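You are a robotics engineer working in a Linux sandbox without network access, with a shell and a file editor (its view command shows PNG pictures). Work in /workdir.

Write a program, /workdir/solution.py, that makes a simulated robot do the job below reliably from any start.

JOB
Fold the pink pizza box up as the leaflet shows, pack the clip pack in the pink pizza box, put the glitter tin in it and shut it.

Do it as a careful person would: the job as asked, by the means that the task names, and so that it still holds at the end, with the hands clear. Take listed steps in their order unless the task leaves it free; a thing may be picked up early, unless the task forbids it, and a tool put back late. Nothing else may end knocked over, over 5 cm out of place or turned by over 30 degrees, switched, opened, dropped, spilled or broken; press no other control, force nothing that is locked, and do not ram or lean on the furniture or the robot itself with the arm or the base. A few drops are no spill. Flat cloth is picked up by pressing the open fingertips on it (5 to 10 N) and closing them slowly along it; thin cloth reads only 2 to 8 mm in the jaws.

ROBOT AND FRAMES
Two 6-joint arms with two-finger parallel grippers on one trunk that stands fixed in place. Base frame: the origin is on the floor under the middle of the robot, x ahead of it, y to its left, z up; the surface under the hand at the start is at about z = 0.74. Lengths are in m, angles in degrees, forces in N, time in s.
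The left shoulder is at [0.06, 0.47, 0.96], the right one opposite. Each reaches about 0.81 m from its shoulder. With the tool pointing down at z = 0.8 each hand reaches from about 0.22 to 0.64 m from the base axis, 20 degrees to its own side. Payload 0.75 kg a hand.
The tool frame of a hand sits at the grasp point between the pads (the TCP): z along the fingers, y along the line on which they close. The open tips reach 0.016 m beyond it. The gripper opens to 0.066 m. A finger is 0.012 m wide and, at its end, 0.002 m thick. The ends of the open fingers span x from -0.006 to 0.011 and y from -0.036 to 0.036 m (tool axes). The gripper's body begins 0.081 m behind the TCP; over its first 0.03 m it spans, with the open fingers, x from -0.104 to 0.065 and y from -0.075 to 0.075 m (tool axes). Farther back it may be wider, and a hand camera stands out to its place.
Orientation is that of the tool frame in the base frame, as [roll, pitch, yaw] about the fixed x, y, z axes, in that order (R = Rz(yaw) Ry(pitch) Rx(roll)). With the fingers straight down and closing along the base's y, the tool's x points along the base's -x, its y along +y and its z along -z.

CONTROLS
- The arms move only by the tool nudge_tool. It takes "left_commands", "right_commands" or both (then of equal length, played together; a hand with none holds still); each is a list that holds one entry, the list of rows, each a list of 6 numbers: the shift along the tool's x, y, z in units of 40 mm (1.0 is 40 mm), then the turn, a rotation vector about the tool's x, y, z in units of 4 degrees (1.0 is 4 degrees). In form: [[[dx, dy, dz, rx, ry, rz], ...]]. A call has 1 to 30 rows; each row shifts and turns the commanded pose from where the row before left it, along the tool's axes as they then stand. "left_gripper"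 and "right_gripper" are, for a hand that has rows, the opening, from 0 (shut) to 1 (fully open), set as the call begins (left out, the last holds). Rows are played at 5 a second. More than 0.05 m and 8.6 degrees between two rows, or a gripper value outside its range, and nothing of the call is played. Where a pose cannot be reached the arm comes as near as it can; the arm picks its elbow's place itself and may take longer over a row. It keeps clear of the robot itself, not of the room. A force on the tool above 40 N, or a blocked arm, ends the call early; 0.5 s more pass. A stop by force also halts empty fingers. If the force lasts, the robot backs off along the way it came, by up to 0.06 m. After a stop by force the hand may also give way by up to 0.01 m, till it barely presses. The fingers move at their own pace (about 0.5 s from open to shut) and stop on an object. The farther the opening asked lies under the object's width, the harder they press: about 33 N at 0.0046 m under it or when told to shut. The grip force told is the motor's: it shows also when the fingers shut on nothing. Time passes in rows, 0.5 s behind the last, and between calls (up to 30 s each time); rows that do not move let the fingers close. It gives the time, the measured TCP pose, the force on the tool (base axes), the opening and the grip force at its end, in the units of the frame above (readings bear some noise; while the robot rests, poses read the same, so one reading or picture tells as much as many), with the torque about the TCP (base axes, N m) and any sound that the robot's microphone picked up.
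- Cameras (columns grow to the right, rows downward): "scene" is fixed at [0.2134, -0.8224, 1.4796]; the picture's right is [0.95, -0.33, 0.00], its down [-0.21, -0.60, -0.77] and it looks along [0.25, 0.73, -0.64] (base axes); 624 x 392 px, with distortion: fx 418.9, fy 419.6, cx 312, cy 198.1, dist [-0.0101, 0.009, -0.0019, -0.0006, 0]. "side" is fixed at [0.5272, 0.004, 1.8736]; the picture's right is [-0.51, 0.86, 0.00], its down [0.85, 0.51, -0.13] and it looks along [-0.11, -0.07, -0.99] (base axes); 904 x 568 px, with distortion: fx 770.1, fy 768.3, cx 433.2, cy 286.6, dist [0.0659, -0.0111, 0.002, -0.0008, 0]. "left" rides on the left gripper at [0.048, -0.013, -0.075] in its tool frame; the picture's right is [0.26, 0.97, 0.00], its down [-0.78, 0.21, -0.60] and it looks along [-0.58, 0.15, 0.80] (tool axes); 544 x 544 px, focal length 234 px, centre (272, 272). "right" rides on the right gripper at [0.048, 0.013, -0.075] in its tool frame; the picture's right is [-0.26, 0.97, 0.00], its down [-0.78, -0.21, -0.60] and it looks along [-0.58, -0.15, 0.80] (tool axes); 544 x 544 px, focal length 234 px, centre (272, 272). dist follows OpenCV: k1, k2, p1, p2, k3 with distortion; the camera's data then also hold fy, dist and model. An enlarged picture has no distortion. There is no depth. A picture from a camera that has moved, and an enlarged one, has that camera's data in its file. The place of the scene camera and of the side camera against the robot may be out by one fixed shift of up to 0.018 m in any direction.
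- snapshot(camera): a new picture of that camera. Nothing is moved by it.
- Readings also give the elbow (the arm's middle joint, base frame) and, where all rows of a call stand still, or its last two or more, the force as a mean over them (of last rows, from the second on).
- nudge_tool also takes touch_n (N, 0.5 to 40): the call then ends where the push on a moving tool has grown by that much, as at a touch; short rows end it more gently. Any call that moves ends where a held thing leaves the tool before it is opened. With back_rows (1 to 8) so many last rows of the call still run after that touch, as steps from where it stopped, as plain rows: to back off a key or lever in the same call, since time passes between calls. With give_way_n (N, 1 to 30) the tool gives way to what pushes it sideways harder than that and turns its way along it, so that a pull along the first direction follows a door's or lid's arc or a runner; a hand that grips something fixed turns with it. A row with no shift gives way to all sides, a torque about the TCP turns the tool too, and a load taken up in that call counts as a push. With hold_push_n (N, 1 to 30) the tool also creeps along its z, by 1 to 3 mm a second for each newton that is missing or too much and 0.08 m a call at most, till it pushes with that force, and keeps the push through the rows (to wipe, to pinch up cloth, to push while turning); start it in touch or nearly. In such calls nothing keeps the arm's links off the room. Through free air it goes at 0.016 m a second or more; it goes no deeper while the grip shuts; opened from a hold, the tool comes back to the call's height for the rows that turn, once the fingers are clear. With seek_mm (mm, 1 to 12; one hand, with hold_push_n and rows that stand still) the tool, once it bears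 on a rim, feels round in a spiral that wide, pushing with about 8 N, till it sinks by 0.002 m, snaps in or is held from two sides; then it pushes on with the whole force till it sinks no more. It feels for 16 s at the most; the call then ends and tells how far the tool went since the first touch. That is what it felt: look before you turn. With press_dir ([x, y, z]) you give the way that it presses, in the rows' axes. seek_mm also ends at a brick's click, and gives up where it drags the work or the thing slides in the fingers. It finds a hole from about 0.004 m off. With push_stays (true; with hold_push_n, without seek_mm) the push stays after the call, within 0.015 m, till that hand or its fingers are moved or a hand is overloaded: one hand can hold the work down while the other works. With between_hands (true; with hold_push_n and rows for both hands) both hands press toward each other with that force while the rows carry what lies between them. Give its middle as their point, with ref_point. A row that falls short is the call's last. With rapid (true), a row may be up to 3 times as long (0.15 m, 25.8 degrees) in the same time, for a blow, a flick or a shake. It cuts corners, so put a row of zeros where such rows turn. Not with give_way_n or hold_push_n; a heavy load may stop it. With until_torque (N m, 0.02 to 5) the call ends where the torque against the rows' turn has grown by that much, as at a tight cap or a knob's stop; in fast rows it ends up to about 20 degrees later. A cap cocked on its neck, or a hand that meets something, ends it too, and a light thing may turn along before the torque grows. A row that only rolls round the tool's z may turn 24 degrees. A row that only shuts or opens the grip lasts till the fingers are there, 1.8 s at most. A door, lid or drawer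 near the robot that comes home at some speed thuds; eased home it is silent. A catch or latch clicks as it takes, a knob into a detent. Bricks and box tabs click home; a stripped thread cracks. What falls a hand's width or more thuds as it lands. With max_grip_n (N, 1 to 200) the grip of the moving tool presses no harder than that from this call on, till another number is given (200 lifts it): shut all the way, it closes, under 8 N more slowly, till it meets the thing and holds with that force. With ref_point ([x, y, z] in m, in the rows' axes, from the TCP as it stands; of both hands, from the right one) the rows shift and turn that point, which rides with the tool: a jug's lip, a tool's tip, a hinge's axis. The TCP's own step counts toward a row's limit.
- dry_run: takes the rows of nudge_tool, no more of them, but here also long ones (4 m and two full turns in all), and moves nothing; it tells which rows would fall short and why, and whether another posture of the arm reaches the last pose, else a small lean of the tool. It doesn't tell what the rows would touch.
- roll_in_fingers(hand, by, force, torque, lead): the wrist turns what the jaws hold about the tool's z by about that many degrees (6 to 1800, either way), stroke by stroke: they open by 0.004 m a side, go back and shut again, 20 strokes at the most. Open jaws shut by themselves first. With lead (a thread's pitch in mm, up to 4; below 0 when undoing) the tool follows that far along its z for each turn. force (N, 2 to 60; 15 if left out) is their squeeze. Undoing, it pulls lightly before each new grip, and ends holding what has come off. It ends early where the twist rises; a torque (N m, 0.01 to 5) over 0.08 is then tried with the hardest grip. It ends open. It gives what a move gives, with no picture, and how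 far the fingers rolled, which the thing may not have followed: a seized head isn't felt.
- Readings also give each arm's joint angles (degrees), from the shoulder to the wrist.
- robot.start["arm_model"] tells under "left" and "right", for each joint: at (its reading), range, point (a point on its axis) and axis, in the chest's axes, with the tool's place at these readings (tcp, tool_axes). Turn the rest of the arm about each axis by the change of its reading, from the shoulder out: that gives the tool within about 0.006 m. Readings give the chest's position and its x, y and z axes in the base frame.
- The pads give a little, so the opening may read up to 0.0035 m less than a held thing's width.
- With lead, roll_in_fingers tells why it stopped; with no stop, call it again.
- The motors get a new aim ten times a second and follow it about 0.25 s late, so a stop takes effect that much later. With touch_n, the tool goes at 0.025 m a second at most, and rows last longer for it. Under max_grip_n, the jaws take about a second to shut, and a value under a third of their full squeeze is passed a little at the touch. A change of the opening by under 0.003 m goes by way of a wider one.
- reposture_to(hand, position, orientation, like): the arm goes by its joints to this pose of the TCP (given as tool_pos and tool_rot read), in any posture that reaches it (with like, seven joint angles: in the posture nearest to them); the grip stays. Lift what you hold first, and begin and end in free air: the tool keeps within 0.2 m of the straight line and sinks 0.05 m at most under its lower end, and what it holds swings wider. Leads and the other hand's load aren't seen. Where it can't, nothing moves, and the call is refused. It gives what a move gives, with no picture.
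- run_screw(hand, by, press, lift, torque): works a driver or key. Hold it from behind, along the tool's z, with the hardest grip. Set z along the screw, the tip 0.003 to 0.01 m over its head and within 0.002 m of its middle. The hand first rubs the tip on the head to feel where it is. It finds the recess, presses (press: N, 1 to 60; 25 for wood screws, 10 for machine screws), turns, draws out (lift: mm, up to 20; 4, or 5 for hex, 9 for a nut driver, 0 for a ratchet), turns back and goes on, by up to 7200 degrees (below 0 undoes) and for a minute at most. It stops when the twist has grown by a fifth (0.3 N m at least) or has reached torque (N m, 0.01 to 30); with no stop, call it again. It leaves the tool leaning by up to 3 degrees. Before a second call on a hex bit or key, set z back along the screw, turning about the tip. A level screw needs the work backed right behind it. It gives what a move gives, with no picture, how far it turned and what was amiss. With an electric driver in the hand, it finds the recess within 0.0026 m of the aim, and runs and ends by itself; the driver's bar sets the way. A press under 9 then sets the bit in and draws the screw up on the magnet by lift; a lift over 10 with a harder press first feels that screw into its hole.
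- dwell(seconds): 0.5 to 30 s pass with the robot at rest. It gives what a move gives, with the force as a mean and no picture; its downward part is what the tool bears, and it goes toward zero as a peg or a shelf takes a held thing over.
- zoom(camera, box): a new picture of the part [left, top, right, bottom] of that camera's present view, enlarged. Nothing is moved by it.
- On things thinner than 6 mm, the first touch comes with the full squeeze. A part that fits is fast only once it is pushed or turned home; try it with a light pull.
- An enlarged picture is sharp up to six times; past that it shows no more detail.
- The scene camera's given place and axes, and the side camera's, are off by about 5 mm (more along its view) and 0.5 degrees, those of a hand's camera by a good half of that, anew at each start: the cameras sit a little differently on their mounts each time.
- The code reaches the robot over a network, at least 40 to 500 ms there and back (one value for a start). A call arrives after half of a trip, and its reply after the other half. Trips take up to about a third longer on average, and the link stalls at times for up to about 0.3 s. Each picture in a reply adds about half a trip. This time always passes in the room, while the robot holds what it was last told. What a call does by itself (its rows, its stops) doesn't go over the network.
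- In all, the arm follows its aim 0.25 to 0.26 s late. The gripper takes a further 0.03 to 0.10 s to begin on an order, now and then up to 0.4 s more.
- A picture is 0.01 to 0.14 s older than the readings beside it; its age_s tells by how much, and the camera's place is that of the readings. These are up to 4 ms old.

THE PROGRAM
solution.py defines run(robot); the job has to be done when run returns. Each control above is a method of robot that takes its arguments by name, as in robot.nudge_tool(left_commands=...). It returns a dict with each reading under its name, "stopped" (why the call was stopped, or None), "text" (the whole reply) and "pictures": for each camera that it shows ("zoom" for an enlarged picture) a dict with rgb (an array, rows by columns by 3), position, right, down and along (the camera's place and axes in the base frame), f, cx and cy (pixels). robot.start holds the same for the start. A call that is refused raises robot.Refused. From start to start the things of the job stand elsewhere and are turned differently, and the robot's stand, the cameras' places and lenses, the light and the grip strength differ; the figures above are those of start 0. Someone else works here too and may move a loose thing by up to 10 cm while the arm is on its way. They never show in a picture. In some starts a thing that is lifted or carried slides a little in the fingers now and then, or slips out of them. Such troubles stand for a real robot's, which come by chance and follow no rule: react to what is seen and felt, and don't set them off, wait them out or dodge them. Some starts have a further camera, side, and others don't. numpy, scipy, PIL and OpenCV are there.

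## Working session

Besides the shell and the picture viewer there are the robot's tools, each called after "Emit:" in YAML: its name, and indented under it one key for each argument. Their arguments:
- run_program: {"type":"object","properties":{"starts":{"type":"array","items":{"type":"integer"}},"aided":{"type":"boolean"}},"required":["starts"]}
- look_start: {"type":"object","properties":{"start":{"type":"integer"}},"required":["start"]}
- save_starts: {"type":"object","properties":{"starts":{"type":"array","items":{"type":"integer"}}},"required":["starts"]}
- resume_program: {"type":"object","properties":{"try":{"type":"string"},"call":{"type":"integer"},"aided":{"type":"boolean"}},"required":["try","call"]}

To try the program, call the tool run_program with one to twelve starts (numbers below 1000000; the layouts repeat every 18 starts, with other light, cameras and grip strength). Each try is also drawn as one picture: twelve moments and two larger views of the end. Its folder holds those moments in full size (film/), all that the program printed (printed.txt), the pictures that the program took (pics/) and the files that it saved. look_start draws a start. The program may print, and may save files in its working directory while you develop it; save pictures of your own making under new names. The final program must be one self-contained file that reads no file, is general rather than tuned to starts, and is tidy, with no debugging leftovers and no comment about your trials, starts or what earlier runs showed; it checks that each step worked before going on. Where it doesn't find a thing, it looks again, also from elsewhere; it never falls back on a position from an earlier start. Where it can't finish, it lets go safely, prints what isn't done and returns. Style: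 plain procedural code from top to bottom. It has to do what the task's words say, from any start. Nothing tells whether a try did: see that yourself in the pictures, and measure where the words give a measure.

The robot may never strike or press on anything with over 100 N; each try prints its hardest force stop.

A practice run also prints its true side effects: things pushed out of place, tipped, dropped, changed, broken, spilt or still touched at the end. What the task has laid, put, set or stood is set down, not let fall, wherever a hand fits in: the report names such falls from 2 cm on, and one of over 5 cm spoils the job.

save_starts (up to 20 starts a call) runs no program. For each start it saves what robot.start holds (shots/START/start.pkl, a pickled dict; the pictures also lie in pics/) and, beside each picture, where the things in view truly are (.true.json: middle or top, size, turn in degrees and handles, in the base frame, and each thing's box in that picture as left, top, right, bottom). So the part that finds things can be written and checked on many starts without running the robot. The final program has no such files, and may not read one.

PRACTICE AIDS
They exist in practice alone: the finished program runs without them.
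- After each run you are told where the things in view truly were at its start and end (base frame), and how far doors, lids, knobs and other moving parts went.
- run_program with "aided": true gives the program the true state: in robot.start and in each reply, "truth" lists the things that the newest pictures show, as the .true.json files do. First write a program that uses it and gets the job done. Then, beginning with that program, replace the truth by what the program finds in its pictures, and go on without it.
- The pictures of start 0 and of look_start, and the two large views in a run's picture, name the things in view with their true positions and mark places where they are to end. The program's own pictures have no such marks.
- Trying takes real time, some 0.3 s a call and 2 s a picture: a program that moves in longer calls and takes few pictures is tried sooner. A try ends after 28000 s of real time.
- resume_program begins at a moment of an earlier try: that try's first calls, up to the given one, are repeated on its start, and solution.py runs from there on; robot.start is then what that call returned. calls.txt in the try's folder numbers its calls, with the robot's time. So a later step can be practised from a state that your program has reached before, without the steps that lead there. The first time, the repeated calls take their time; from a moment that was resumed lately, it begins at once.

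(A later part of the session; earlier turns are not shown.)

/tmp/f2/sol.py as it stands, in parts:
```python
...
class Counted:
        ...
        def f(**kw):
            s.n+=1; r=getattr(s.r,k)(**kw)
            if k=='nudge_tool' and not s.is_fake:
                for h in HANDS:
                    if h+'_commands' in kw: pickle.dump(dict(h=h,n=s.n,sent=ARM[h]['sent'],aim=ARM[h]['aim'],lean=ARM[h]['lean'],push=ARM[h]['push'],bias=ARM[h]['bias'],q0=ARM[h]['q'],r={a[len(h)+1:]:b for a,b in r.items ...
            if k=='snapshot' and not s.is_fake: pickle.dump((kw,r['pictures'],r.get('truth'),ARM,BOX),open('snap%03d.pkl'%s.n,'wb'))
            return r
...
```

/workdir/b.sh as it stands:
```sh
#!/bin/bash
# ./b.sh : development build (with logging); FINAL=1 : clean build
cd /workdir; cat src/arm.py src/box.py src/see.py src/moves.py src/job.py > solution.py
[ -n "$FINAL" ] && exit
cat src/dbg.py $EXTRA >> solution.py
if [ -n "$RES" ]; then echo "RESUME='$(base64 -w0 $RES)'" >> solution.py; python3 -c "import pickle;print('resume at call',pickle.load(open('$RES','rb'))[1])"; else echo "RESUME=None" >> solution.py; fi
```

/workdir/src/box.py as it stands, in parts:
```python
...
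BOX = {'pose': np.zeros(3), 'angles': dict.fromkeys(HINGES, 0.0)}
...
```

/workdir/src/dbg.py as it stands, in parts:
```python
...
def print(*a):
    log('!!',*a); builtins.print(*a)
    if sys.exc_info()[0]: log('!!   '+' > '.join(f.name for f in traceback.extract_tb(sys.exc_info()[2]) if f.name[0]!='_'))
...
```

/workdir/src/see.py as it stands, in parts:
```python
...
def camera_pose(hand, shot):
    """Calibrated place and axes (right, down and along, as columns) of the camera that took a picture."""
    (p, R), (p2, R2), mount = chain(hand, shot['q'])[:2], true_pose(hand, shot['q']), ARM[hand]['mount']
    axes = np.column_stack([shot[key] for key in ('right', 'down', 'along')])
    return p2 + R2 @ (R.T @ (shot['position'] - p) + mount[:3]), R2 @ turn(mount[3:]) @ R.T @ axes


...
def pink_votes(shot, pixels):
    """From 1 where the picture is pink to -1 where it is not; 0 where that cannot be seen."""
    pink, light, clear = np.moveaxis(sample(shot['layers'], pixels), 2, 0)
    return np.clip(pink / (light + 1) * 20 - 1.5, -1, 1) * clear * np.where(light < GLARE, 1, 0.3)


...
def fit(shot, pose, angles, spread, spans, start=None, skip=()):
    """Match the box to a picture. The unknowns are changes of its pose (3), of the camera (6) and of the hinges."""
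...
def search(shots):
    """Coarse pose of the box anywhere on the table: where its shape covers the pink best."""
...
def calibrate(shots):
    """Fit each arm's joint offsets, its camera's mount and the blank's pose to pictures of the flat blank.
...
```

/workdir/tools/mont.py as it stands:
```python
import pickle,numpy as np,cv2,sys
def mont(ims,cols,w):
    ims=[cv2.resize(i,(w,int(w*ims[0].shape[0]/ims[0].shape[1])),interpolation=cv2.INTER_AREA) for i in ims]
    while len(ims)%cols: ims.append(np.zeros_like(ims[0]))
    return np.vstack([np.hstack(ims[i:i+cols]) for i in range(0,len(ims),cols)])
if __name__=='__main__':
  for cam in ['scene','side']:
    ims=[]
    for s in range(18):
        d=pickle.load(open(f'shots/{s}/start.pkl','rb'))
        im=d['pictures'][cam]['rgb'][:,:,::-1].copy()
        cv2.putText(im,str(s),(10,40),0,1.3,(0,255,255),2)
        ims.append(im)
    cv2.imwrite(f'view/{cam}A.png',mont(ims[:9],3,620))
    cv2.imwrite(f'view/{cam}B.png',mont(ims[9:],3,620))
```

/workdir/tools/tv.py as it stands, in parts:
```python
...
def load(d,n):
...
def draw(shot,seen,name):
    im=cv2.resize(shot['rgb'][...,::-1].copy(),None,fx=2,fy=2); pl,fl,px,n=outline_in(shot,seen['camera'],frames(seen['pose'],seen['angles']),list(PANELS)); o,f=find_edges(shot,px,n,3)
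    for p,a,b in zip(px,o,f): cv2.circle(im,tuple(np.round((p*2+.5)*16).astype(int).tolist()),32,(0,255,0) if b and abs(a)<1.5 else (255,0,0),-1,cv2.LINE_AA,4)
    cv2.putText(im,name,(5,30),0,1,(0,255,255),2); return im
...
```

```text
truly, at the end (base frame, m): pink pizza box middle [0.259, -0.037, 0.741], turned 179.0 degrees; clip pack middle [0.476, 0.237, 0.754], turned -119.0 degrees; pink pizza box inside top [0.259, -0.039, 0.743], turned 179.0 degrees; glitter tin middle [0.372, 0.306, 0.754], turned -133.0 degrees; pink pizza box left lid wing middle [0.371, -0.3, 0.741], turned to 0.0 degrees (shut 90.0, open 0.0); pink pizza box left front ear middle [0.387, 0.093, 0.741], turned to -0.0 degrees (shut 90.0, open 0.0); pink pizza box left back ear middle [0.383, -0.17, 0.741], turned to 0.0 degrees (shut 90.0, open 0.0); pink pizza box inner wall middle [0.262, 0.149, 0.741], turned to 0.0 degrees (shut 90.0, open 0.0); pink pizza box wall top middle [0.262, 0.122, 0.741], turned to -0.0 degrees (shut 90.0, open 0.0); goods tray middle [0.43, 0.267, 0.745], turned -123.0 degrees; pink pizza box front wall middle [0.261, 0.094, 0.741], turned to -0.0 degrees (shut 90.0, open 0.0); pink pizza box lid middle [0.255, -0.295, 0.741], turned to 0.0 degrees (shut 90.0, open 0.0); pink pizza box back wall middle [0.257, -0.169, 0.741], turned to -0.0 degrees (shut 90.0, open 0.0); pink pizza box left side middle [0.385, -0.04, 0.741], turned to 0.0 degrees (shut 90.0, open 0.0); pink pizza box lid flap middle [0.252, -0.416, 0.741], turned to 0.0 degrees (shut 90.0, open 0.0); pink pizza box right lid wing middle [0.138, -0.296, 0.741], turned to 0.0 degrees (shut 90.0, open 0.0)
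truly, parts that move: pink pizza box left side turns from 90 (shut) to 0 (open) degrees: 0 at the start, 0 to 0 on the way, 0 at the end; pink pizza box left back ear turns from 90 (shut) to 0 (open) degrees: 0 at the start, 0 to 0 on the way, 0 at the end; pink pizza box left front ear turns from 90 (shut) to 0 (open) degrees: -0 at the start, -0 to -0 on the way, -0 at the end; pink pizza box back wall turns from 90 (shut) to 0 (open) degrees: -0 at the start, -0 to -0 on the way, -0 at the end; pink pizza box front wall turns from 90 (shut) to 0 (open) degrees: -0 at the start, -0 to -0 on the way, -0 at the end; pink pizza box wall top turns from 90 (shut) to 0 (open) degrees: -0 at the start, -0 to -0 on the way, -0 at the end; pink pizza box inner wall turns from 90 (shut) to 0 (open) degrees: 0 at the start, 0 to 0 on the way, 0 at the end; pink pizza box left lid wing turns from 90 (shut) to 0 (open) degrees: 0 at the start, 0 to 0 on the way, 0 at the end
Traceback (most recent call last):
  File "solution.py", line 1467, in run
    step(attempt)
    ~~~~^^^^^^^^^
  File "solution.py", line 1547, in _s
    f(attempt); pickle.dump((f.__name__,WORLD['robot'].n,ARM,BOX,{k:v for k,v in WORLD.items() if k!='robot'}),open('cp_%s.pkl'%f.__name__,'wb')); log('CP',f.__name__,WORLD['robot'].n,'t%.0f'%DBG['reply'].get('time',0))
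    ~^^^^^^^^^
  File "solution.py", line 1308, in find_blank
    BOX['pose'] = search(shots)
                  ~~~~~~^^^^^^^
  File "solution.py", line 598, in search
    _, score, _, (i, j) = cv2.minMaxLoc(cv2.matchTemplate(votes, turned, cv2.TM_CCORR))
                                        ~~~~~~~~~~~~~~~~~^^^^^^^^^^^^^^^^^^^^^^^^^^^^^
cv2.error: OpenCV(4.12.0) /io/opencv/modules/imgproc/src/templmatch.cpp:1168: error: (-215:Assertion failed) (depth == CV_8U || depth == CV_32F) && type == _templ.type() && _img.dims() <= 2 in function 'matchTemplate'

start 216: the program crashed; ended at 32 s after 26 calls; force stops 0; side effects: none; picture: runs/040_start216/film.png
truly, at the start (base frame, m): pink pizza box middle [0.438, -0.091, 0.741], turned -156.0 degrees; clip pack middle [0.485, 0.324, 0.754], turned -71.0 degrees; pink pizza box inside top [0.439, -0.092, 0.743], turned -156.0 degrees; glitter tin middle [0.364, 0.292, 0.754], turned -85.0 degrees; goods tray middle [0.431, 0.31, 0.745], turned -75.0 degrees; pink pizza box right side middle [0.323, -0.142, 0.741], turned to 0.0 degrees (shut 90.0, open 0.0); pink pizza box right front ear middle [0.269, -0.021, 0.741], turned to -0.0 degrees (shut 90.0, open 0.0); pink pizza box front wall middle [0.384, 0.029, 0.741], turned to -0.0 degrees (shut 90.0, open 0.0); pink pizza box wall top middle [0.373, 0.054, 0.741], turned to -0.0 degrees (shut 90.0, open 0.0); pink pizza box inner wall middle [0.362, 0.079, 0.741], turned to 0.0 degrees (shut 90.0, open 0.0); pink pizza box left front ear middle [0.499, 0.082, 0.741], turned to -0.0 degrees (shut 90.0, open 0.0); pink pizza box right back ear middle [0.376, -0.262, 0.741], turned to 0.0 degrees (shut 90.0, open 0.0); pink pizza box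 back wall middle [0.492, -0.211, 0.741], turned to -0.0 degrees (shut 90.0, open 0.0); pink pizza box left side middle [0.553, -0.039, 0.741], turned to 0.0 degrees (shut 90.0, open 0.0); pink pizza box left back ear middle [0.606, -0.159, 0.741], turned to 0.0 degrees (shut 90.0, open 0.0); pink pizza box right lid wing middle [0.438, -0.376, 0.741], turned to 0.0 degrees (shut 90.0, open 0.0)
truly, at the end (base frame, m): pink pizza box middle [0.438, -0.091, 0.741], turned -156.0 degrees; clip pack middle [0.485, 0.324, 0.754], turned -71.0 degrees; pink pizza box inside top [0.439, -0.092, 0.743], turned -156.0 degrees; glitter tin middle [0.364, 0.292, 0.754], turned -85.0 degrees; pink pizza box right back ear middle [0.376, -0.262, 0.741], turned to 0.0 degrees (shut 90.0, open 0.0); pink pizza box inner wall middle [0.362, 0.079, 0.741], turned to 0.0 degrees (shut 90.0, open 0.0); pink pizza box wall top middle [0.373, 0.054, 0.741], turned to -0.0 degrees (shut 90.0, open 0.0); pink pizza box right side middle [0.323, -0.142, 0.741], turned to 0.0 degrees (shut 90.0, open 0.0); pink pizza box back wall middle [0.492, -0.211, 0.741], turned to -0.0 degrees (shut 90.0, open 0.0); pink pizza box front wall middle [0.384, 0.029, 0.741], turned to -0.0 degrees (shut 90.0, open 0.0); pink pizza box left front ear middle [0.499, 0.082, 0.741], turned to -0.0 degrees (shut 90.0, open 0.0); pink pizza box right lid wing middle [0.438, -0.376, 0.741], turned to 0.0 degrees (shut 90.0, open 0.0); goods tray middle [0.431, 0.31, 0.745], turned -75.0 degrees; pink pizza box lid middle [0.543, -0.326, 0.741], turned to 0.0 degrees (shut 90.0, open 0.0); pink pizza box right front ear middle [0.269, -0.021, 0.741], turned to -0.0 degrees (shut 90.0, open 0.0); pink pizza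 box left back ear middle [0.606, -0.159, 0.741], turned to 0.0 degrees (shut 90.0, open 0.0)
truly, parts that move: pink pizza box right side turns from 90 (shut) to 0 (open) degrees: 0 at the start, 0 to 0 on the way, 0 at the end; pink pizza box right front ear turns from 90 (shut) to 0 (open) degrees: -0 at the start, -0 to -0 on the way, -0 at the end; pink pizza box front wall turns from 90 (shut) to 0 (open) degrees: -0 at the start, -0 to -0 on the way, -0 at the end; pink pizza box wall top turns from 90 (shut) to 0 (open) degrees: -0 at the start, -0 to -0 on the way, -0 at the end; pink pizza box inner wall turns from 90 (shut) to 0 (open) degrees: 0 at the start, 0 to 0 on the way, 0 at the end; pink pizza box left front ear turns from 90 (shut) to 0 (open) degrees: -0 at the start, -0 to -0 on the way, -0 at the end; pink pizza box right back ear turns from 90 (shut) to 0 (open) degrees: 0 at the start, 0 to 0 on the way, 0 at the end; pink pizza box back wall turns from 90 (shut) to 0 (open) degrees: -0 at the start, -0 to -0 on the way, -0 at the end
Traceback (most recent call last):
  File "solution.py", line 1467, in run
    step(attempt)
    ~~~~^^^^^^^^^
  File "solution.py", line 1547, in _s
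    f(attempt); pickle.dump((f.__name__,WORLD['robot'].n,ARM,BOX,{k:v for k,v in WORLD.items() if k!='robot'}),open('cp_%s.pkl'%f.__name__,'wb')); log('CP',f.__name__,WORLD['robot'].n,'t%.0f'%DBG['reply'].get('time',0))
    ~^^^^^^^^^
  File "solution.py", line 1308, in find_blank
    BOX['pose'] = search(shots)
                  ~~~~~~^^^^^^^
  File "solution.py", line 598, in search
    _, score, _, (i, j) = cv2.minMaxLoc(cv2.matchTemplate(votes, turned, cv2.TM_CCORR))
                                        ~~~~~~~~~~~~~~~~~^^^^^^^^^^^^^^^^^^^^^^^^^^^^^
cv2.error: OpenCV(4.12.0) /io/opencv/modules/imgproc/src/templmatch.cpp:1168: error: (-215:Assertion failed) (depth == CV_8U || depth == CV_32F) && type == _templ.type() && _img.dims() <= 2 in function 'matchTemplate'

start 217: the program crashed; ended at 36 s after 26 calls; force stops 0; side effects: none; picture: runs/040_start217/film.png
truly, at the start (base frame, m): pink pizza box middle [0.286, -0.103, 0.741], turned 168.0 degrees; clip pack middle [0.366, 0.236, 0.754], turned 136.0 degrees; pink pizza box inside top [0.286, -0.105, 0.743], turned 168.0 degrees; glitter tin middle [0.459, 0.32, 0.754], turned 122.0 degrees; pink pizza box left side middle [0.41, -0.129, 0.741], turned to 0.0 degrees (shut 90.0, open 0.0); pink pizza box front wall middle [0.313, 0.025, 0.741], turned to -0.0 degrees (shut 90.0, open 0.0); pink pizza box left front ear middle [0.437, 0.0, 0.741], turned to -0.0 degrees (shut 90.0, open 0.0); pink pizza box back wall middle [0.259, -0.232, 0.741], turned to -0.0 degrees (shut 90.0, open 0.0); pink pizza box wall top middle [0.319, 0.053, 0.741], turned to -0.0 degrees (shut 90.0, open 0.0); pink pizza box left back ear middle [0.383, -0.257, 0.741], turned to 0.0 degrees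 (shut 90.0, open 0.0); pink pizza box right side middle [0.163, -0.077, 0.741], turned to 0.0 degrees (shut 90.0, open 0.0); pink pizza box inner wall middle [0.325, 0.079, 0.741], turned to 0.0 degrees (shut 90.0, open 0.0); pink pizza box right front ear middle [0.19, 0.052, 0.741], turned to -0.0 degrees (shut 90.0, open 0.0); box leaflet middle [0.676, -0.104, 0.873], turned -100.0 degrees; pink pizza box lid middle [0.233, -0.355, 0.741], turned to 0.0 degrees (shut 90.0, open 0.0); pink pizza box left lid wing middle [0.347, -0.382, 0.741], turned to 0.0 degrees (shut 90.0, open 0.0)
truly, at the end (base frame, m): pink pizza box middle [0.286, -0.103, 0.741], turned 168.0 degrees; clip pack middle [0.366, 0.236, 0.754], turned 136.0 degrees; pink pizza box inside top [0.286, -0.105, 0.743], turned 168.0 degrees; glitter tin middle [0.459, 0.32, 0.754], turned 122.0 degrees; pink pizza box left back ear middle [0.383, -0.257, 0.741], turned to 0.0 degrees (shut 90.0, open 0.0); pink pizza box inner wall middle [0.325, 0.079, 0.741], turned to 0.0 degrees (shut 90.0, open 0.0); goods tray middle [0.406, 0.273, 0.745], turned 132.0 degrees; pink pizza box back wall middle [0.259, -0.232, 0.741], turned to -0.0 degrees (shut 90.0, open 0.0); pink pizza box wall top middle [0.319, 0.053, 0.741], turned to -0.0 degrees (shut 90.0, open 0.0); pink pizza box left side middle [0.41, -0.129, 0.741], turned to 0.0 degrees (shut 90.0, open 0.0); pink pizza box left lid wing middle [0.347, -0.382, 0.741], turned to 0.0 degrees (shut 90.0, open 0.0); pink pizza box front wall middle [0.313, 0.025, 0.741], turned to -0.0 degrees (shut 90.0, open 0.0); pink pizza box left front ear middle [0.437, 0.0, 0.741], turned to -0.0 degrees (shut 90.0, open 0.0); pink pizza box lid middle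 [0.233, -0.355, 0.741], turned to 0.0 degrees (shut 90.0, open 0.0); pink pizza box right front ear middle [0.19, 0.052, 0.741], turned to -0.0 degrees (shut 90.0, open 0.0); pink pizza box right back ear middle [0.136, -0.205, 0.741], turned to 0.0 degrees (shut 90.0, open 0.0)
truly, parts that move: pink pizza box left side turns from 90 (shut) to 0 (open) degrees: 0 at the start, 0 to 0 on the way, 0 at the end; pink pizza box front wall turns from 90 (shut) to 0 (open) degrees: -0 at the start, -0 to -0 on the way, -0 at the end; pink pizza box left front ear turns from 90 (shut) to 0 (open) degrees: -0 at the start, -0 to -0 on the way, -0 at the end; pink pizza box back wall turns from 90 (shut) to 0 (open) degrees: -0 at the start, -0 to -0 on the way, -0 at the end; pink pizza box wall top turns from 90 (shut) to 0 (open) degrees: -0 at the start, -0 to -0 on the way, -0 at the end; pink pizza box left back ear turns from 90 (shut) to 0 (open) degrees: 0 at the start, 0 to 0 on the way, 0 at the end; pink pizza box right side turns from 90 (shut) to 0 (open) degrees: 0 at the start, 0 to 0 on the way, 0 at the end; pink pizza box inner wall turns from 90 (shut) to 0 (open) degrees: 0 at the start, 0 to 0 on the way, 0 at the end
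Traceback (most recent call last):
  File "solution.py", line 1467, in run
    step(attempt)
    ~~~~^^^^^^^^^
  File "solution.py", line 1547, in _s
    f(attempt); pickle.dump((f.__name__,WORLD['robot'].n,ARM,BOX,{k:v for k,v in WORLD.items() if k!='robot'}),open('cp_%s.pkl'%f.__name__,'wb')); log('CP',f.__name__,WORLD['robot'].n,'t%.0f'%DBG['reply'].get('time',0))
    ~^^^^^^^^^
  File "solution.py", line 1308, in find_blank
    BOX['pose'] = search(shots)
                  ~~~~~~^^^^^^^
  File "solution.py", line 598, in search
    _, score, _, (i, j) = cv2.minMaxLoc(cv2.matchTemplate(votes, turned, cv2.TM_CCORR))
                                        ~~~~~~~~~~~~~~~~~^^^^^^^^^^^^^^^^^^^^^^^^^^^^^
cv2.error: OpenCV(4.12.0) /io/opencv/modules/imgproc/src/templmatch.cpp:1168: error: (-215:Assertion failed) (depth == CV_8U || depth == CV_32F) && type == _templ.type() && _img.dims() <= 2 in function 'matchTemplate'
```

```bash
cd /workdir && sed -i 's/\* clear \* np.where(light < GLARE, 1, 0.3)/* clear * np.float32(np.where(light < GLARE, 1, 0.3))/' src/see.py && cat > tools/cal.py <<'E'
"""tools/cal.py RUNDIR... : redo search+calibrate offline from a run's first 12 snaps"""
import sys; sys.path.insert(0,'/workdir/tools')
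from tv import *
for d in sys.argv[1:]:
    ns=sorted(int(f[-7:-4]) for f in glob.glob(d+'/snap*.pkl'))[:12]; shots=[]
    for n in ns:
        s,_,_,_,b,_=load(d,n); shots.append(s)
    BOX['pose']=np.array([.38,-.1,0]); BOX['pose']=search(shots); p0=BOX['pose'].copy(); calibrate(shots); k=calibrate(shots)
    print(d[-3:],k,(p0*[1000,1000,57.3]).round(),(BOX['pose']*[1000,1000,57.3]).round(),b and (b['centre'][:2],b['yaw']%360-180),flush=True)
E
(python3 tools/cal.py runs/040_start201 runs/040_start205 runs/040_start213 & python3 tools/cal.py runs/040_start217 runs/040_start214; wait)
```

```text
217 5 [290. -98. -12.] [ 285. -102.  -12.] ([0.286, -0.103], -12.0)
201 3 [ 464. -128.   -3.] [ 467. -137.   -3.] ([0.468, -0.133], -3.0)
214 4 [254. -20.   0.] [264. -36.  -1.] ([0.259, -0.037], -1.0)
205 3 [ 302. -170.    6.] [ 306. -175.    9.] ([0.302, -0.176], 9.0)
213 6 [416. -92. -15.] [424. -98. -13.] ([0.416, -0.099], -13.0)
```

```bash
cd /workdir && grep -h CAL runs/038*/log.txt | cut -c1-8 | tr '\n' ' '; cat > /tmp/c2.py <<'E'
import sys; sys.path.insert(0,'/workdir/tools')
from tv import *
from mont import mont
for d in sys.argv[1:]:
    ns=sorted(int(f[-7:-4]) for f in glob.glob(d+'/snap*.pkl'))[:12]; shots=[load(d,n)[0] for n in ns]
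    BOX['pose']=np.array([.38,-.1,0]); BOX['pose']=search(shots); calibrate(shots); print(calibrate(shots))
    spread=np.r_[[1e-6] * 3, [0.02] * 3, [0.1] * 3, [1e-3] * 14]; ims=[]
    for shot in shots:
        shot['camera'] = camera_pose(shot['hand'], shot)
        seen = fit(shot, BOX['pose'], BOX['angles'], spread, (45, 30, 20, 12, 8, 5, 3, 3))
        t='%s %d/%d'%(shot['hand'][0],seen['matched'].sum(),seen['expected'].sum())
        print(d[-3:],t,(seen['x'][3:6]*1000).round(1),np.degrees(seen['x'][6:9]).round(1)); ims.append(draw(shot,seen,t))
    cv2.imwrite('/workdir/view/%s.png'%d[-3:],mont(ims[0::2]+ims[1::2],6,300))
E
python3 /tmp/c2.py runs/040_start201 & python3 /tmp/c2.py runs/040_start205 > /tmp/o2; wait; cat /tmp/o2; python3 -c "
import cv2,numpy as np
cv2.imwrite('/workdir/view/a.png',np.vstack([cv2.imread('/workdir/view/%s.png'%s) for s in (201,205)]))"
```

```text
CAL 6 [3 CAL 6 [3 CAL 4 [  CAL 4 [  CAL 5 [  CAL 5 [  CAL 5 [3 CAL 5 [3 CAL 6 [2 CAL 6 [2 CAL 5 [3 CAL 5 [3 CAL 6 [3 CAL 6 [3 CAL 4 [  CAL 4 [  CAL 5 [  CAL 5 [  CAL 6 [  CAL 6 [  CAL 6 [3 CAL 6 [3 CAL 4 [  CAL 4 [  3
201 l 159/180 [ 0.2 -0.2 -0. ] [0. 0. 0.]
201 r 310/330 [ 0.5 -0.1  0.3] [ 0.   0.1 -0. ]
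201 l 278/290 [-0.2  0.2 -0.1] [-0.  -0.1 -0. ]
201 r 177/190 [2.7 0.2 1.5] [ 0.1  0.3 -0.1]
201 l 29/35 [0.  0.  1.3] [ 0.2 -0.  -0.1]
201 r 262/264 [-0.6 -0.5 -1.4] [ 0.1 -0.4 -0.2]
201 l 194/206 [ 1.  -0.1  1. ] [0.  0.2 0. ]
201 r 209/229 [0.6 0.5 0. ] [-0.   0.1  0. ]
201 l 112/124 [-0.4 -0.1  0.1] [ 0.  -0.1  0. ]
201 r 172/210 [-1.4 16.5 -6.9] [-4.8 -0.4  0.6]
201 l 8/8 [-0.4  0.3 -0. ] [ 0.1  0.1 -0.1]
201 r 112/112 [-3.4  0.3  1.4] [-0.2 -0.7  0.1]
3
205 l 41/41 [ 3.  -2.1  0.3] [ 0.5  0.5 -0.2]
205 r 111/122 [-3.6 -1.2 -0.6] [ 0.2 -0.6  0.1]
205 l 283/294 [-0.   0.   0.2] [ 0. -0.  0.]
205 r 85/88 [ 0.3 -0.5  0.9] [0.2 0.1 0.1]
205 l 49/49 [0.1 0.5 0. ] [ 0.1  0.2 -0.1]
205 r 128/144 [-0.2 -0.1 -0.1] [ 0. -0. -0.]
205 l 207/207 [-0.4  0.  -1.3] [-0.1 -0.1 -0. ]
205 r 154/167 [-0.1 -0.1 -0.2] [ 0.  -0.1  0. ]
205 l 119/129 [-0.   0.1  0.3] [ 0.  0. -0.]
205 r 190/209 [ 0.5  0.1 -0.6] [-0.1  0.1 -0.1]
205 l 0/0 [0. 0. 0.] [0. 0. 0.]
205 r 152/194 [-0.6  1.   0.9] [-0.2 -0.1 -0. ]
```

View /workdir/view/a.png

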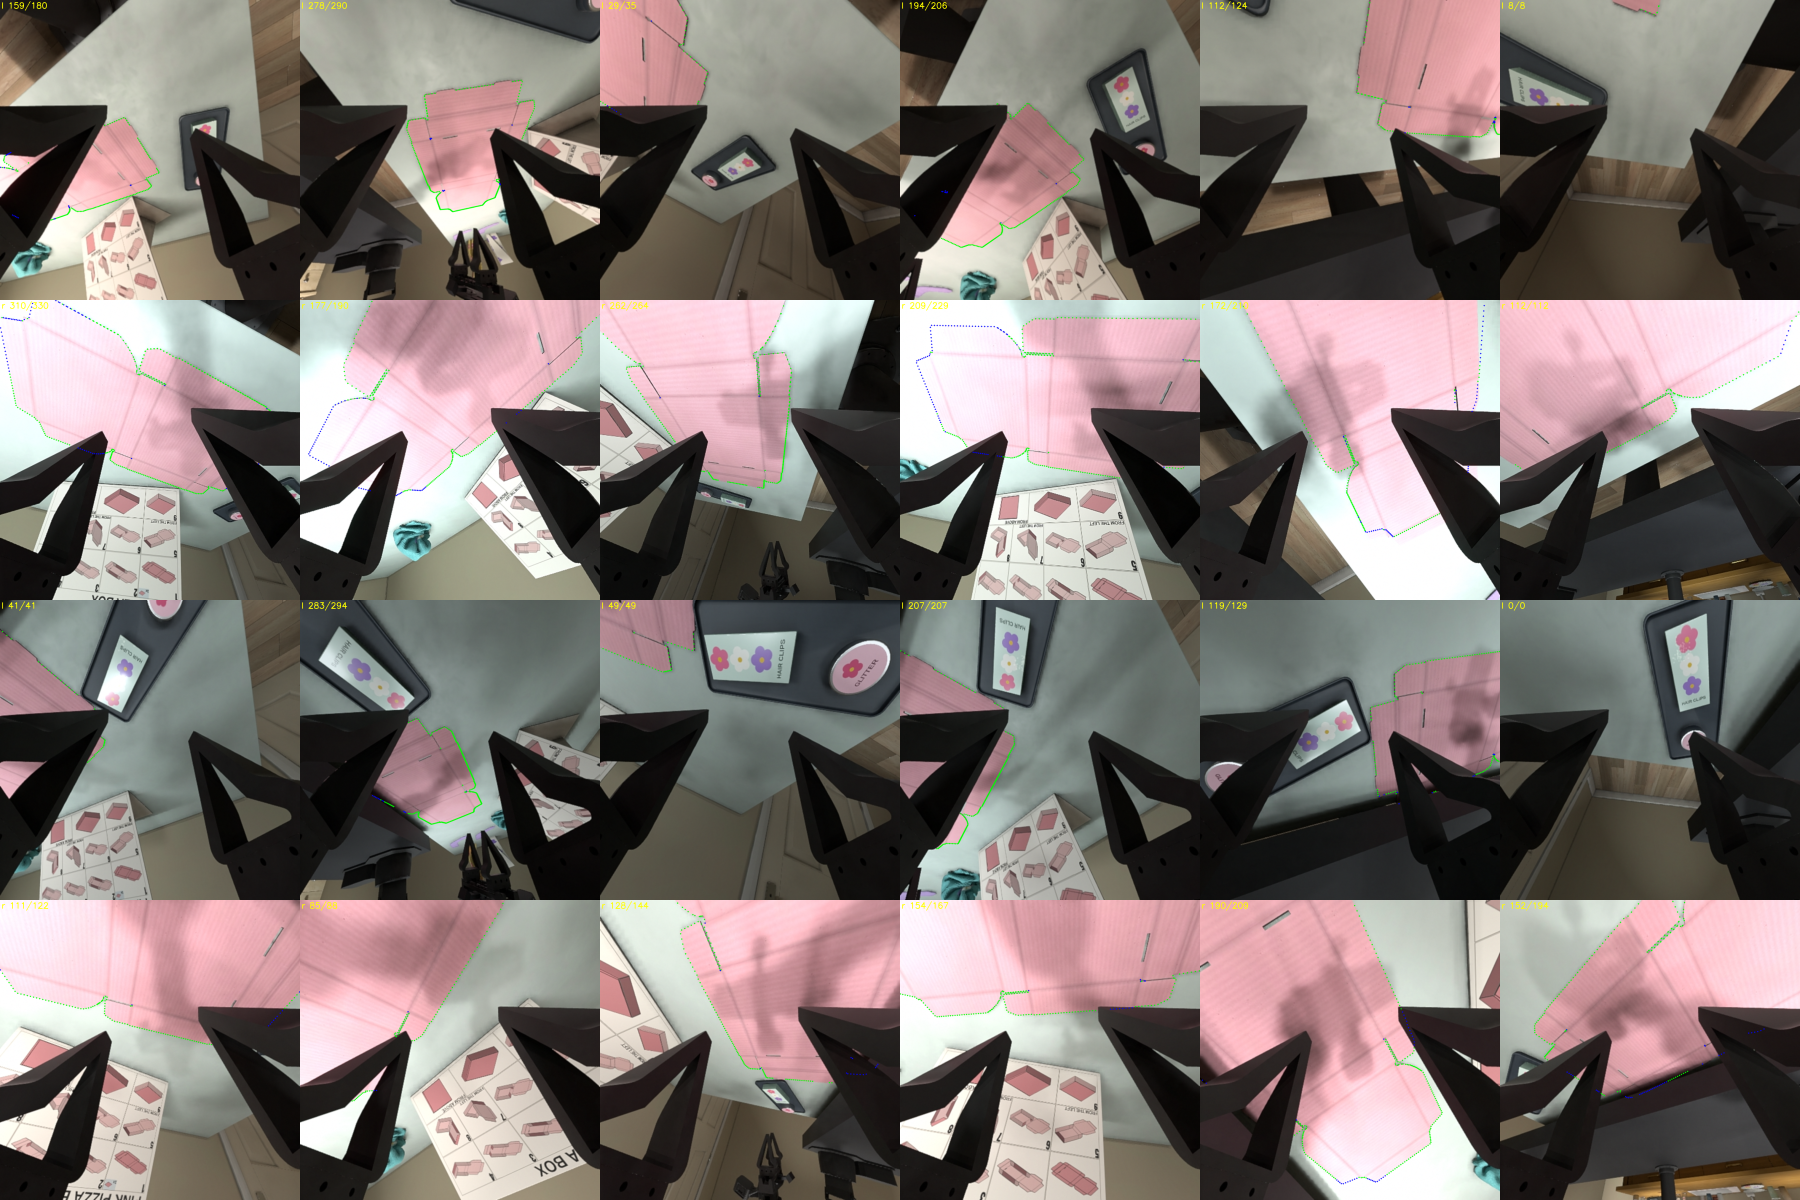

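```bash
cd /workdir && ./b.sh
```

```text
(no output)
```

Emit:
run_program:
  starts: [200,201,203,204,205,206,208,211,213,214,216,217]
  aided: true

```text
start 200: the program ran to its end; ended at 762 s after 531 calls; force stops 1, the hardest at 40 N; side effects: none; picture: runs/041_start200/film.png
truly, at the start (base frame, m): pink pizza box middle [0.368, -0.097, 0.741], turned 177.0 degrees; clip pack middle [0.38, 0.23, 0.754], turned -146.0 degrees; pink pizza box inside top [0.368, -0.099, 0.743], turned 177.0 degrees; glitter tin middle [0.318, 0.338, 0.754], turned -160.0 degrees; pink pizza box right side middle [0.242, -0.091, 0.741], turned to 0.0 degrees (shut 90.0, open 0.0); pink pizza box front wall middle [0.374, 0.034, 0.741], turned to -0.0 degrees (shut 90.0, open 0.0); pink pizza box back wall middle [0.362, -0.228, 0.741], turned to -0.0 degrees (shut 90.0, open 0.0); goods tray middle [0.353, 0.278, 0.745], turned -150.0 degrees; pink pizza box left side middle [0.494, -0.103, 0.741], turned to 0.0 degrees (shut 90.0, open 0.0); pink pizza box wall top middle [0.375, 0.062, 0.741], turned to -0.0 degrees (shut 90.0, open 0.0); pink pizza box right front ear middle [0.248, 0.041, 0.741], turned to -0.0 degrees (shut 90.0, open 0.0); pink pizza box right back ear middle [0.236, -0.222, 0.741], turned to 0.0 degrees (shut 90.0, open 0.0); pink pizza box inner wall middle [0.377, 0.089, 0.741], turned to 0.0 degrees (shut 90.0, open 0.0); pink pizza box left front ear middle [0.5, 0.029, 0.741], turned to -0.0 degrees (shut 90.0, open 0.0); pink pizza box left back ear middle [0.488, -0.234, 0.741], turned to 0.0 degrees (shut 90.0, open 0.0); box leaflet middle [0.668, -0.049, 0.873], turned -95.0 degrees
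truly, at the end (base frame, m): pink pizza box middle [0.401, -0.094, 0.741], turned -177.0 degrees; clip pack middle [0.357, -0.078, 0.753], turned 2.0 degrees; pink pizza box inside top [0.401, -0.096, 0.743], turned -177.0 degrees; glitter tin middle [0.441, -0.057, 0.753], turned -82.0 degrees; goods tray middle [0.353, 0.278, 0.745], turned -150.0 degrees; pink pizza box wall top middle [0.396, 0.009, 0.791], turned to 81.8 degrees (shut 90.0, open 0.0); pink pizza box right front ear middle [0.324, 0.006, 0.766], turned to 89.6 degrees (shut 90.0, open 0.0); pink pizza box front wall middle [0.395, 0.013, 0.766], turned to 89.5 degrees (shut 90.0, open 0.0); pink pizza box right back ear middle [0.332, -0.201, 0.766], turned to 89.6 degrees (shut 90.0, open 0.0); pink pizza box inner wall middle [0.396, 0.006, 0.767], turned to 97.3 degrees (shut 90.0, open 0.0); pink pizza box lid flap middle [0.396, 0.002, 0.765], turned to 88.8 degrees (shut 90.0, open 0.0); pink pizza box back wall middle [0.406, -0.2, 0.766], turned to 90.1 degrees (shut 90.0, open 0.0); pink pizza box left front ear middle [0.468, 0.013, 0.766], turned to 89.6 degrees (shut 90.0, open 0.0); pink pizza box left back ear middle [0.48, -0.193, 0.766], turned to 89.6 degrees (shut 90.0, open 0.0); pink pizza box lid middle [0.401, -0.099, 0.788], turned to 91.5 degrees (shut 90.0, open 0.0); pink pizza box right side middle [0.3, -0.099, 0.766], turned to 90.4 degrees (shut 90.0, open 0.0)
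truly, parts that move: pink pizza box right side turns from 90 (shut) to 0 (open) degrees: 0 at the start, 0 to 160 on the way, 90.4 at the end; pink pizza box front wall turns from 90 (shut) to 0 (open) degrees: -0 at the start, -0.7 to 90.6 on the way, 89.5 at the end; pink pizza box back wall turns from 90 (shut) to 0 (open) degrees: -0 at the start, -1.3 to 90.6 on the way, 90.1 at the end; pink pizza box left side turns from 90 (shut) to 0 (open) degrees: 0 at the start, 0 to 147.5 on the way, 89.5 at the end; pink pizza box wall top turns from 90 (shut) to 0 (open) degrees: -0 at the start, -0.4 to 97.7 on the way, 81.8 at the end; pink pizza box right front ear turns from 90 (shut) to 0 (open) degrees: -0 at the start, -74.8 to 170.9 on the way, 89.6 at the end; pink pizza box right back ear turns from 90 (shut) to 0 (open) degrees: 0 at the start, -74.8 to 169.7 on the way, 89.6 at the end; pink pizza box inner wall turns from 90 (shut) to 0 (open) degrees: 0 at the start, 0 to 108.7 on the way, 97.3 at the end
The box is folded, packed and shut.

start 201: the program ran to its end; ended at 987 s after 551 calls; force stops 2, the hardest at 42 N; side effects: none; picture: runs/041_start201/film.png
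truly, at the start (base frame, m): pink pizza box middle [0.468, -0.133, 0.741], turned 177.0 degrees; clip pack middle [0.53, 0.217, 0.754], turned 76.0 degrees; pink pizza box inside top [0.468, -0.135, 0.743], turned 177.0 degrees; glitter tin middle [0.649, 0.178, 0.754], turned 62.0 degrees; pink pizza box right side middle [0.342, -0.126, 0.741], turned to 0.0 degrees (shut 90.0, open 0.0); pink pizza box right back ear middle [0.335, -0.256, 0.741], turned to 0.0 degrees (shut 90.0, open 0.0); pink pizza box right front ear middle [0.35, 0.006, 0.741], turned to -0.0 degrees (shut 90.0, open 0.0); pink pizza box back wall middle [0.46, -0.264, 0.741], turned to -0.0 degrees (shut 90.0, open 0.0); pink pizza box front wall middle [0.475, -0.002, 0.741], turned to -0.0 degrees (shut 90.0, open 0.0); pink pizza box right lid wing middle [0.337, -0.387, 0.741], turned to 0.0 degrees (shut 90.0, open 0.0); pink pizza box wall top middle [0.477, 0.026, 0.741], turned to -0.0 degrees (shut 90.0, open 0.0); pink pizza box inner wall middle [0.479, 0.053, 0.741], turned to 0.0 degrees (shut 90.0, open 0.0); pink pizza box lid middle [0.453, -0.39, 0.741], turned to 0.0 degrees (shut 90.0, open 0.0); pink pizza box left side middle [0.594, -0.14, 0.741], turned to 0.0 degrees (shut 90.0, open 0.0); pink pizza box left back ear middle [0.586, -0.271, 0.741], turned to 0.0 degrees (shut 90.0, open 0.0)
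truly, at the end (base frame, m): pink pizza box middle [0.405, -0.092, 0.741], turned -179.0 degrees; clip pack middle [0.362, -0.078, 0.753], turned 1.0 degrees; pink pizza box inside top [0.405, -0.093, 0.743], turned -179.0 degrees; glitter tin middle [0.445, -0.055, 0.753], turned 49.0 degrees; pink pizza box wall top middle [0.403, 0.012, 0.791], turned to 81.8 degrees (shut 90.0, open 0.0); pink pizza box right front ear middle [0.33, 0.01, 0.766], turned to 89.6 degrees (shut 90.0, open 0.0); pink pizza box front wall middle [0.403, 0.015, 0.766], turned to 89.5 degrees (shut 90.0, open 0.0); pink pizza box lid flap middle [0.403, 0.004, 0.776], turned to 88.6 degrees (shut 90.0, open 0.0); pink pizza box right back ear middle [0.333, -0.197, 0.766], turned to 90.2 degrees (shut 90.0, open 0.0); pink pizza box inner wall middle [0.403, 0.008, 0.767], turned to 97.3 degrees (shut 90.0, open 0.0); pink pizza box back wall middle [0.408, -0.199, 0.766], turned to 87.5 degrees (shut 90.0, open 0.0); pink pizza box left front ear middle [0.475, 0.013, 0.766], turned to 89.6 degrees (shut 90.0, open 0.0); pink pizza box left back ear middle [0.481, -0.193, 0.766], turned to 89.5 degrees (shut 90.0, open 0.0); goods tray middle [0.582, 0.2, 0.745], turned 72.0 degrees; pink pizza box lid middle [0.405, -0.099, 0.794], turned to 90.7 degrees (shut 90.0, open 0.0); pink pizza box right lid wing middle [0.309, -0.097, 0.774], turned to 92.7 degrees (shut 90.0, open 0.0)
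truly, parts that move: pink pizza box right side turns from 90 (shut) to 0 (open) degrees: 0 at the start, 0 to 149.1 on the way, 89.5 at the end; pink pizza box right back ear turns from 90 (shut) to 0 (open) degrees: 0 at the start, -36.3 to 172 on the way, 90.2 at the end; pink pizza box right front ear turns from 90 (shut) to 0 (open) degrees: -0 at the start, -36.2 to 171.9 on the way, 89.6 at the end; pink pizza box back wall turns from 90 (shut) to 0 (open) degrees: -0 at the start, -0.1 to 90.6 on the way, 87.5 at the end; pink pizza box front wall turns from 90 (shut) to 0 (open) degrees: -0 at the start, -0.1 to 90.6 on the way, 89.5 at the end; pink pizza box right lid wing turns from 90 (shut) to 0 (open) degrees: 0 at the start, 0 to 162.1 on the way, 92.7 at the end; pink pizza box wall top turns from 90 (shut) to 0 (open) degrees: -0 at the start, -0.4 to 98.3 on the way, 81.8 at the end; pink pizza box inner wall turns from 90 (shut) to 0 (open) degrees: 0 at the start, 0 to 109 on the way, 97.3 at the end
Setback at the inner wall and its tabs: the left hand has no hold on the front.
The box is folded, packed and shut.

start 203: the program ran to its end; ended at 837 s after 500 calls; force stops 2, the hardest at 40 N; side effects: none; picture: runs/041_start203/film.png
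truly, at the start (base frame, m): pink pizza box middle [0.357, -0.104, 0.741], turned -175.0 degrees; clip pack middle [0.447, 0.214, 0.754], turned 115.0 degrees; pink pizza box inside top [0.357, -0.106, 0.743], turned -175.0 degrees; glitter tin middle [0.564, 0.258, 0.754], turned 101.0 degrees; pink pizza box right side middle [0.231, -0.116, 0.741], turned to 0.0 degrees (shut 90.0, open 0.0); pink pizza box back wall middle [0.369, -0.235, 0.741], turned to -0.0 degrees (shut 90.0, open 0.0); pink pizza box front wall middle [0.345, 0.026, 0.741], turned to -0.0 degrees (shut 90.0, open 0.0); pink pizza box left side middle [0.482, -0.093, 0.741], turned to 0.0 degrees (shut 90.0, open 0.0); pink pizza box right back ear middle [0.244, -0.246, 0.741], turned to 0.0 degrees (shut 90.0, open 0.0); pink pizza box wall top middle [0.342, 0.054, 0.741], turned to -0.0 degrees (shut 90.0, open 0.0); pink pizza box right front ear middle [0.219, 0.016, 0.741], turned to -0.0 degrees (shut 90.0, open 0.0); pink pizza box inner wall middle [0.339, 0.081, 0.741], turned to 0.0 degrees (shut 90.0, open 0.0); pink pizza box left back ear middle [0.495, -0.223, 0.741], turned to 0.0 degrees (shut 90.0, open 0.0); pink pizza box left front ear middle [0.47, 0.039, 0.741], turned to -0.0 degrees (shut 90.0, open 0.0); pink pizza box lid middle [0.381, -0.361, 0.741], turned to 0.0 degrees (shut 90.0, open 0.0); pink pizza box right lid wing middle [0.265, -0.375, 0.741], turned to 0.0 degrees (shut 90.0, open 0.0)
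truly, at the end (base frame, m): pink pizza box middle [0.394, -0.093, 0.741], turned -177.0 degrees; clip pack middle [0.352, -0.081, 0.753], turned -178.0 degrees; pink pizza box inside top [0.394, -0.095, 0.743], turned -177.0 degrees; glitter tin middle [0.435, -0.06, 0.753], turned 133.0 degrees; pink pizza box wall top middle [0.389, 0.01, 0.791], turned to 83.3 degrees (shut 90.0, open 0.0); pink pizza box right front ear middle [0.317, 0.007, 0.766], turned to 89.6 degrees (shut 90.0, open 0.0); pink pizza box front wall middle [0.389, 0.013, 0.766], turned to 89.5 degrees (shut 90.0, open 0.0); goods tray middle [0.498, 0.234, 0.745], turned 111.0 degrees; pink pizza box inner wall middle [0.389, 0.006, 0.767], turned to 95.8 degrees (shut 90.0, open 0.0); pink pizza box right back ear middle [0.325, -0.2, 0.766], turned to 89.7 degrees (shut 90.0, open 0.0); pink pizza box lid flap middle [0.389, 0.003, 0.765], turned to 88.6 degrees (shut 90.0, open 0.0); pink pizza box back wall middle [0.399, -0.2, 0.766], turned to 90.0 degrees (shut 90.0, open 0.0); pink pizza box left front ear middle [0.461, 0.013, 0.766], turned to 89.6 degrees (shut 90.0, open 0.0); pink pizza box left back ear middle [0.473, -0.193, 0.766], turned to 89.6 degrees (shut 90.0, open 0.0); pink pizza box lid middle [0.394, -0.098, 0.788], turned to 91.6 degrees (shut 90.0, open 0.0); pink pizza box right side middle [0.292, -0.098, 0.766], turned to 89.5 degrees (shut 90.0, open 0.0)
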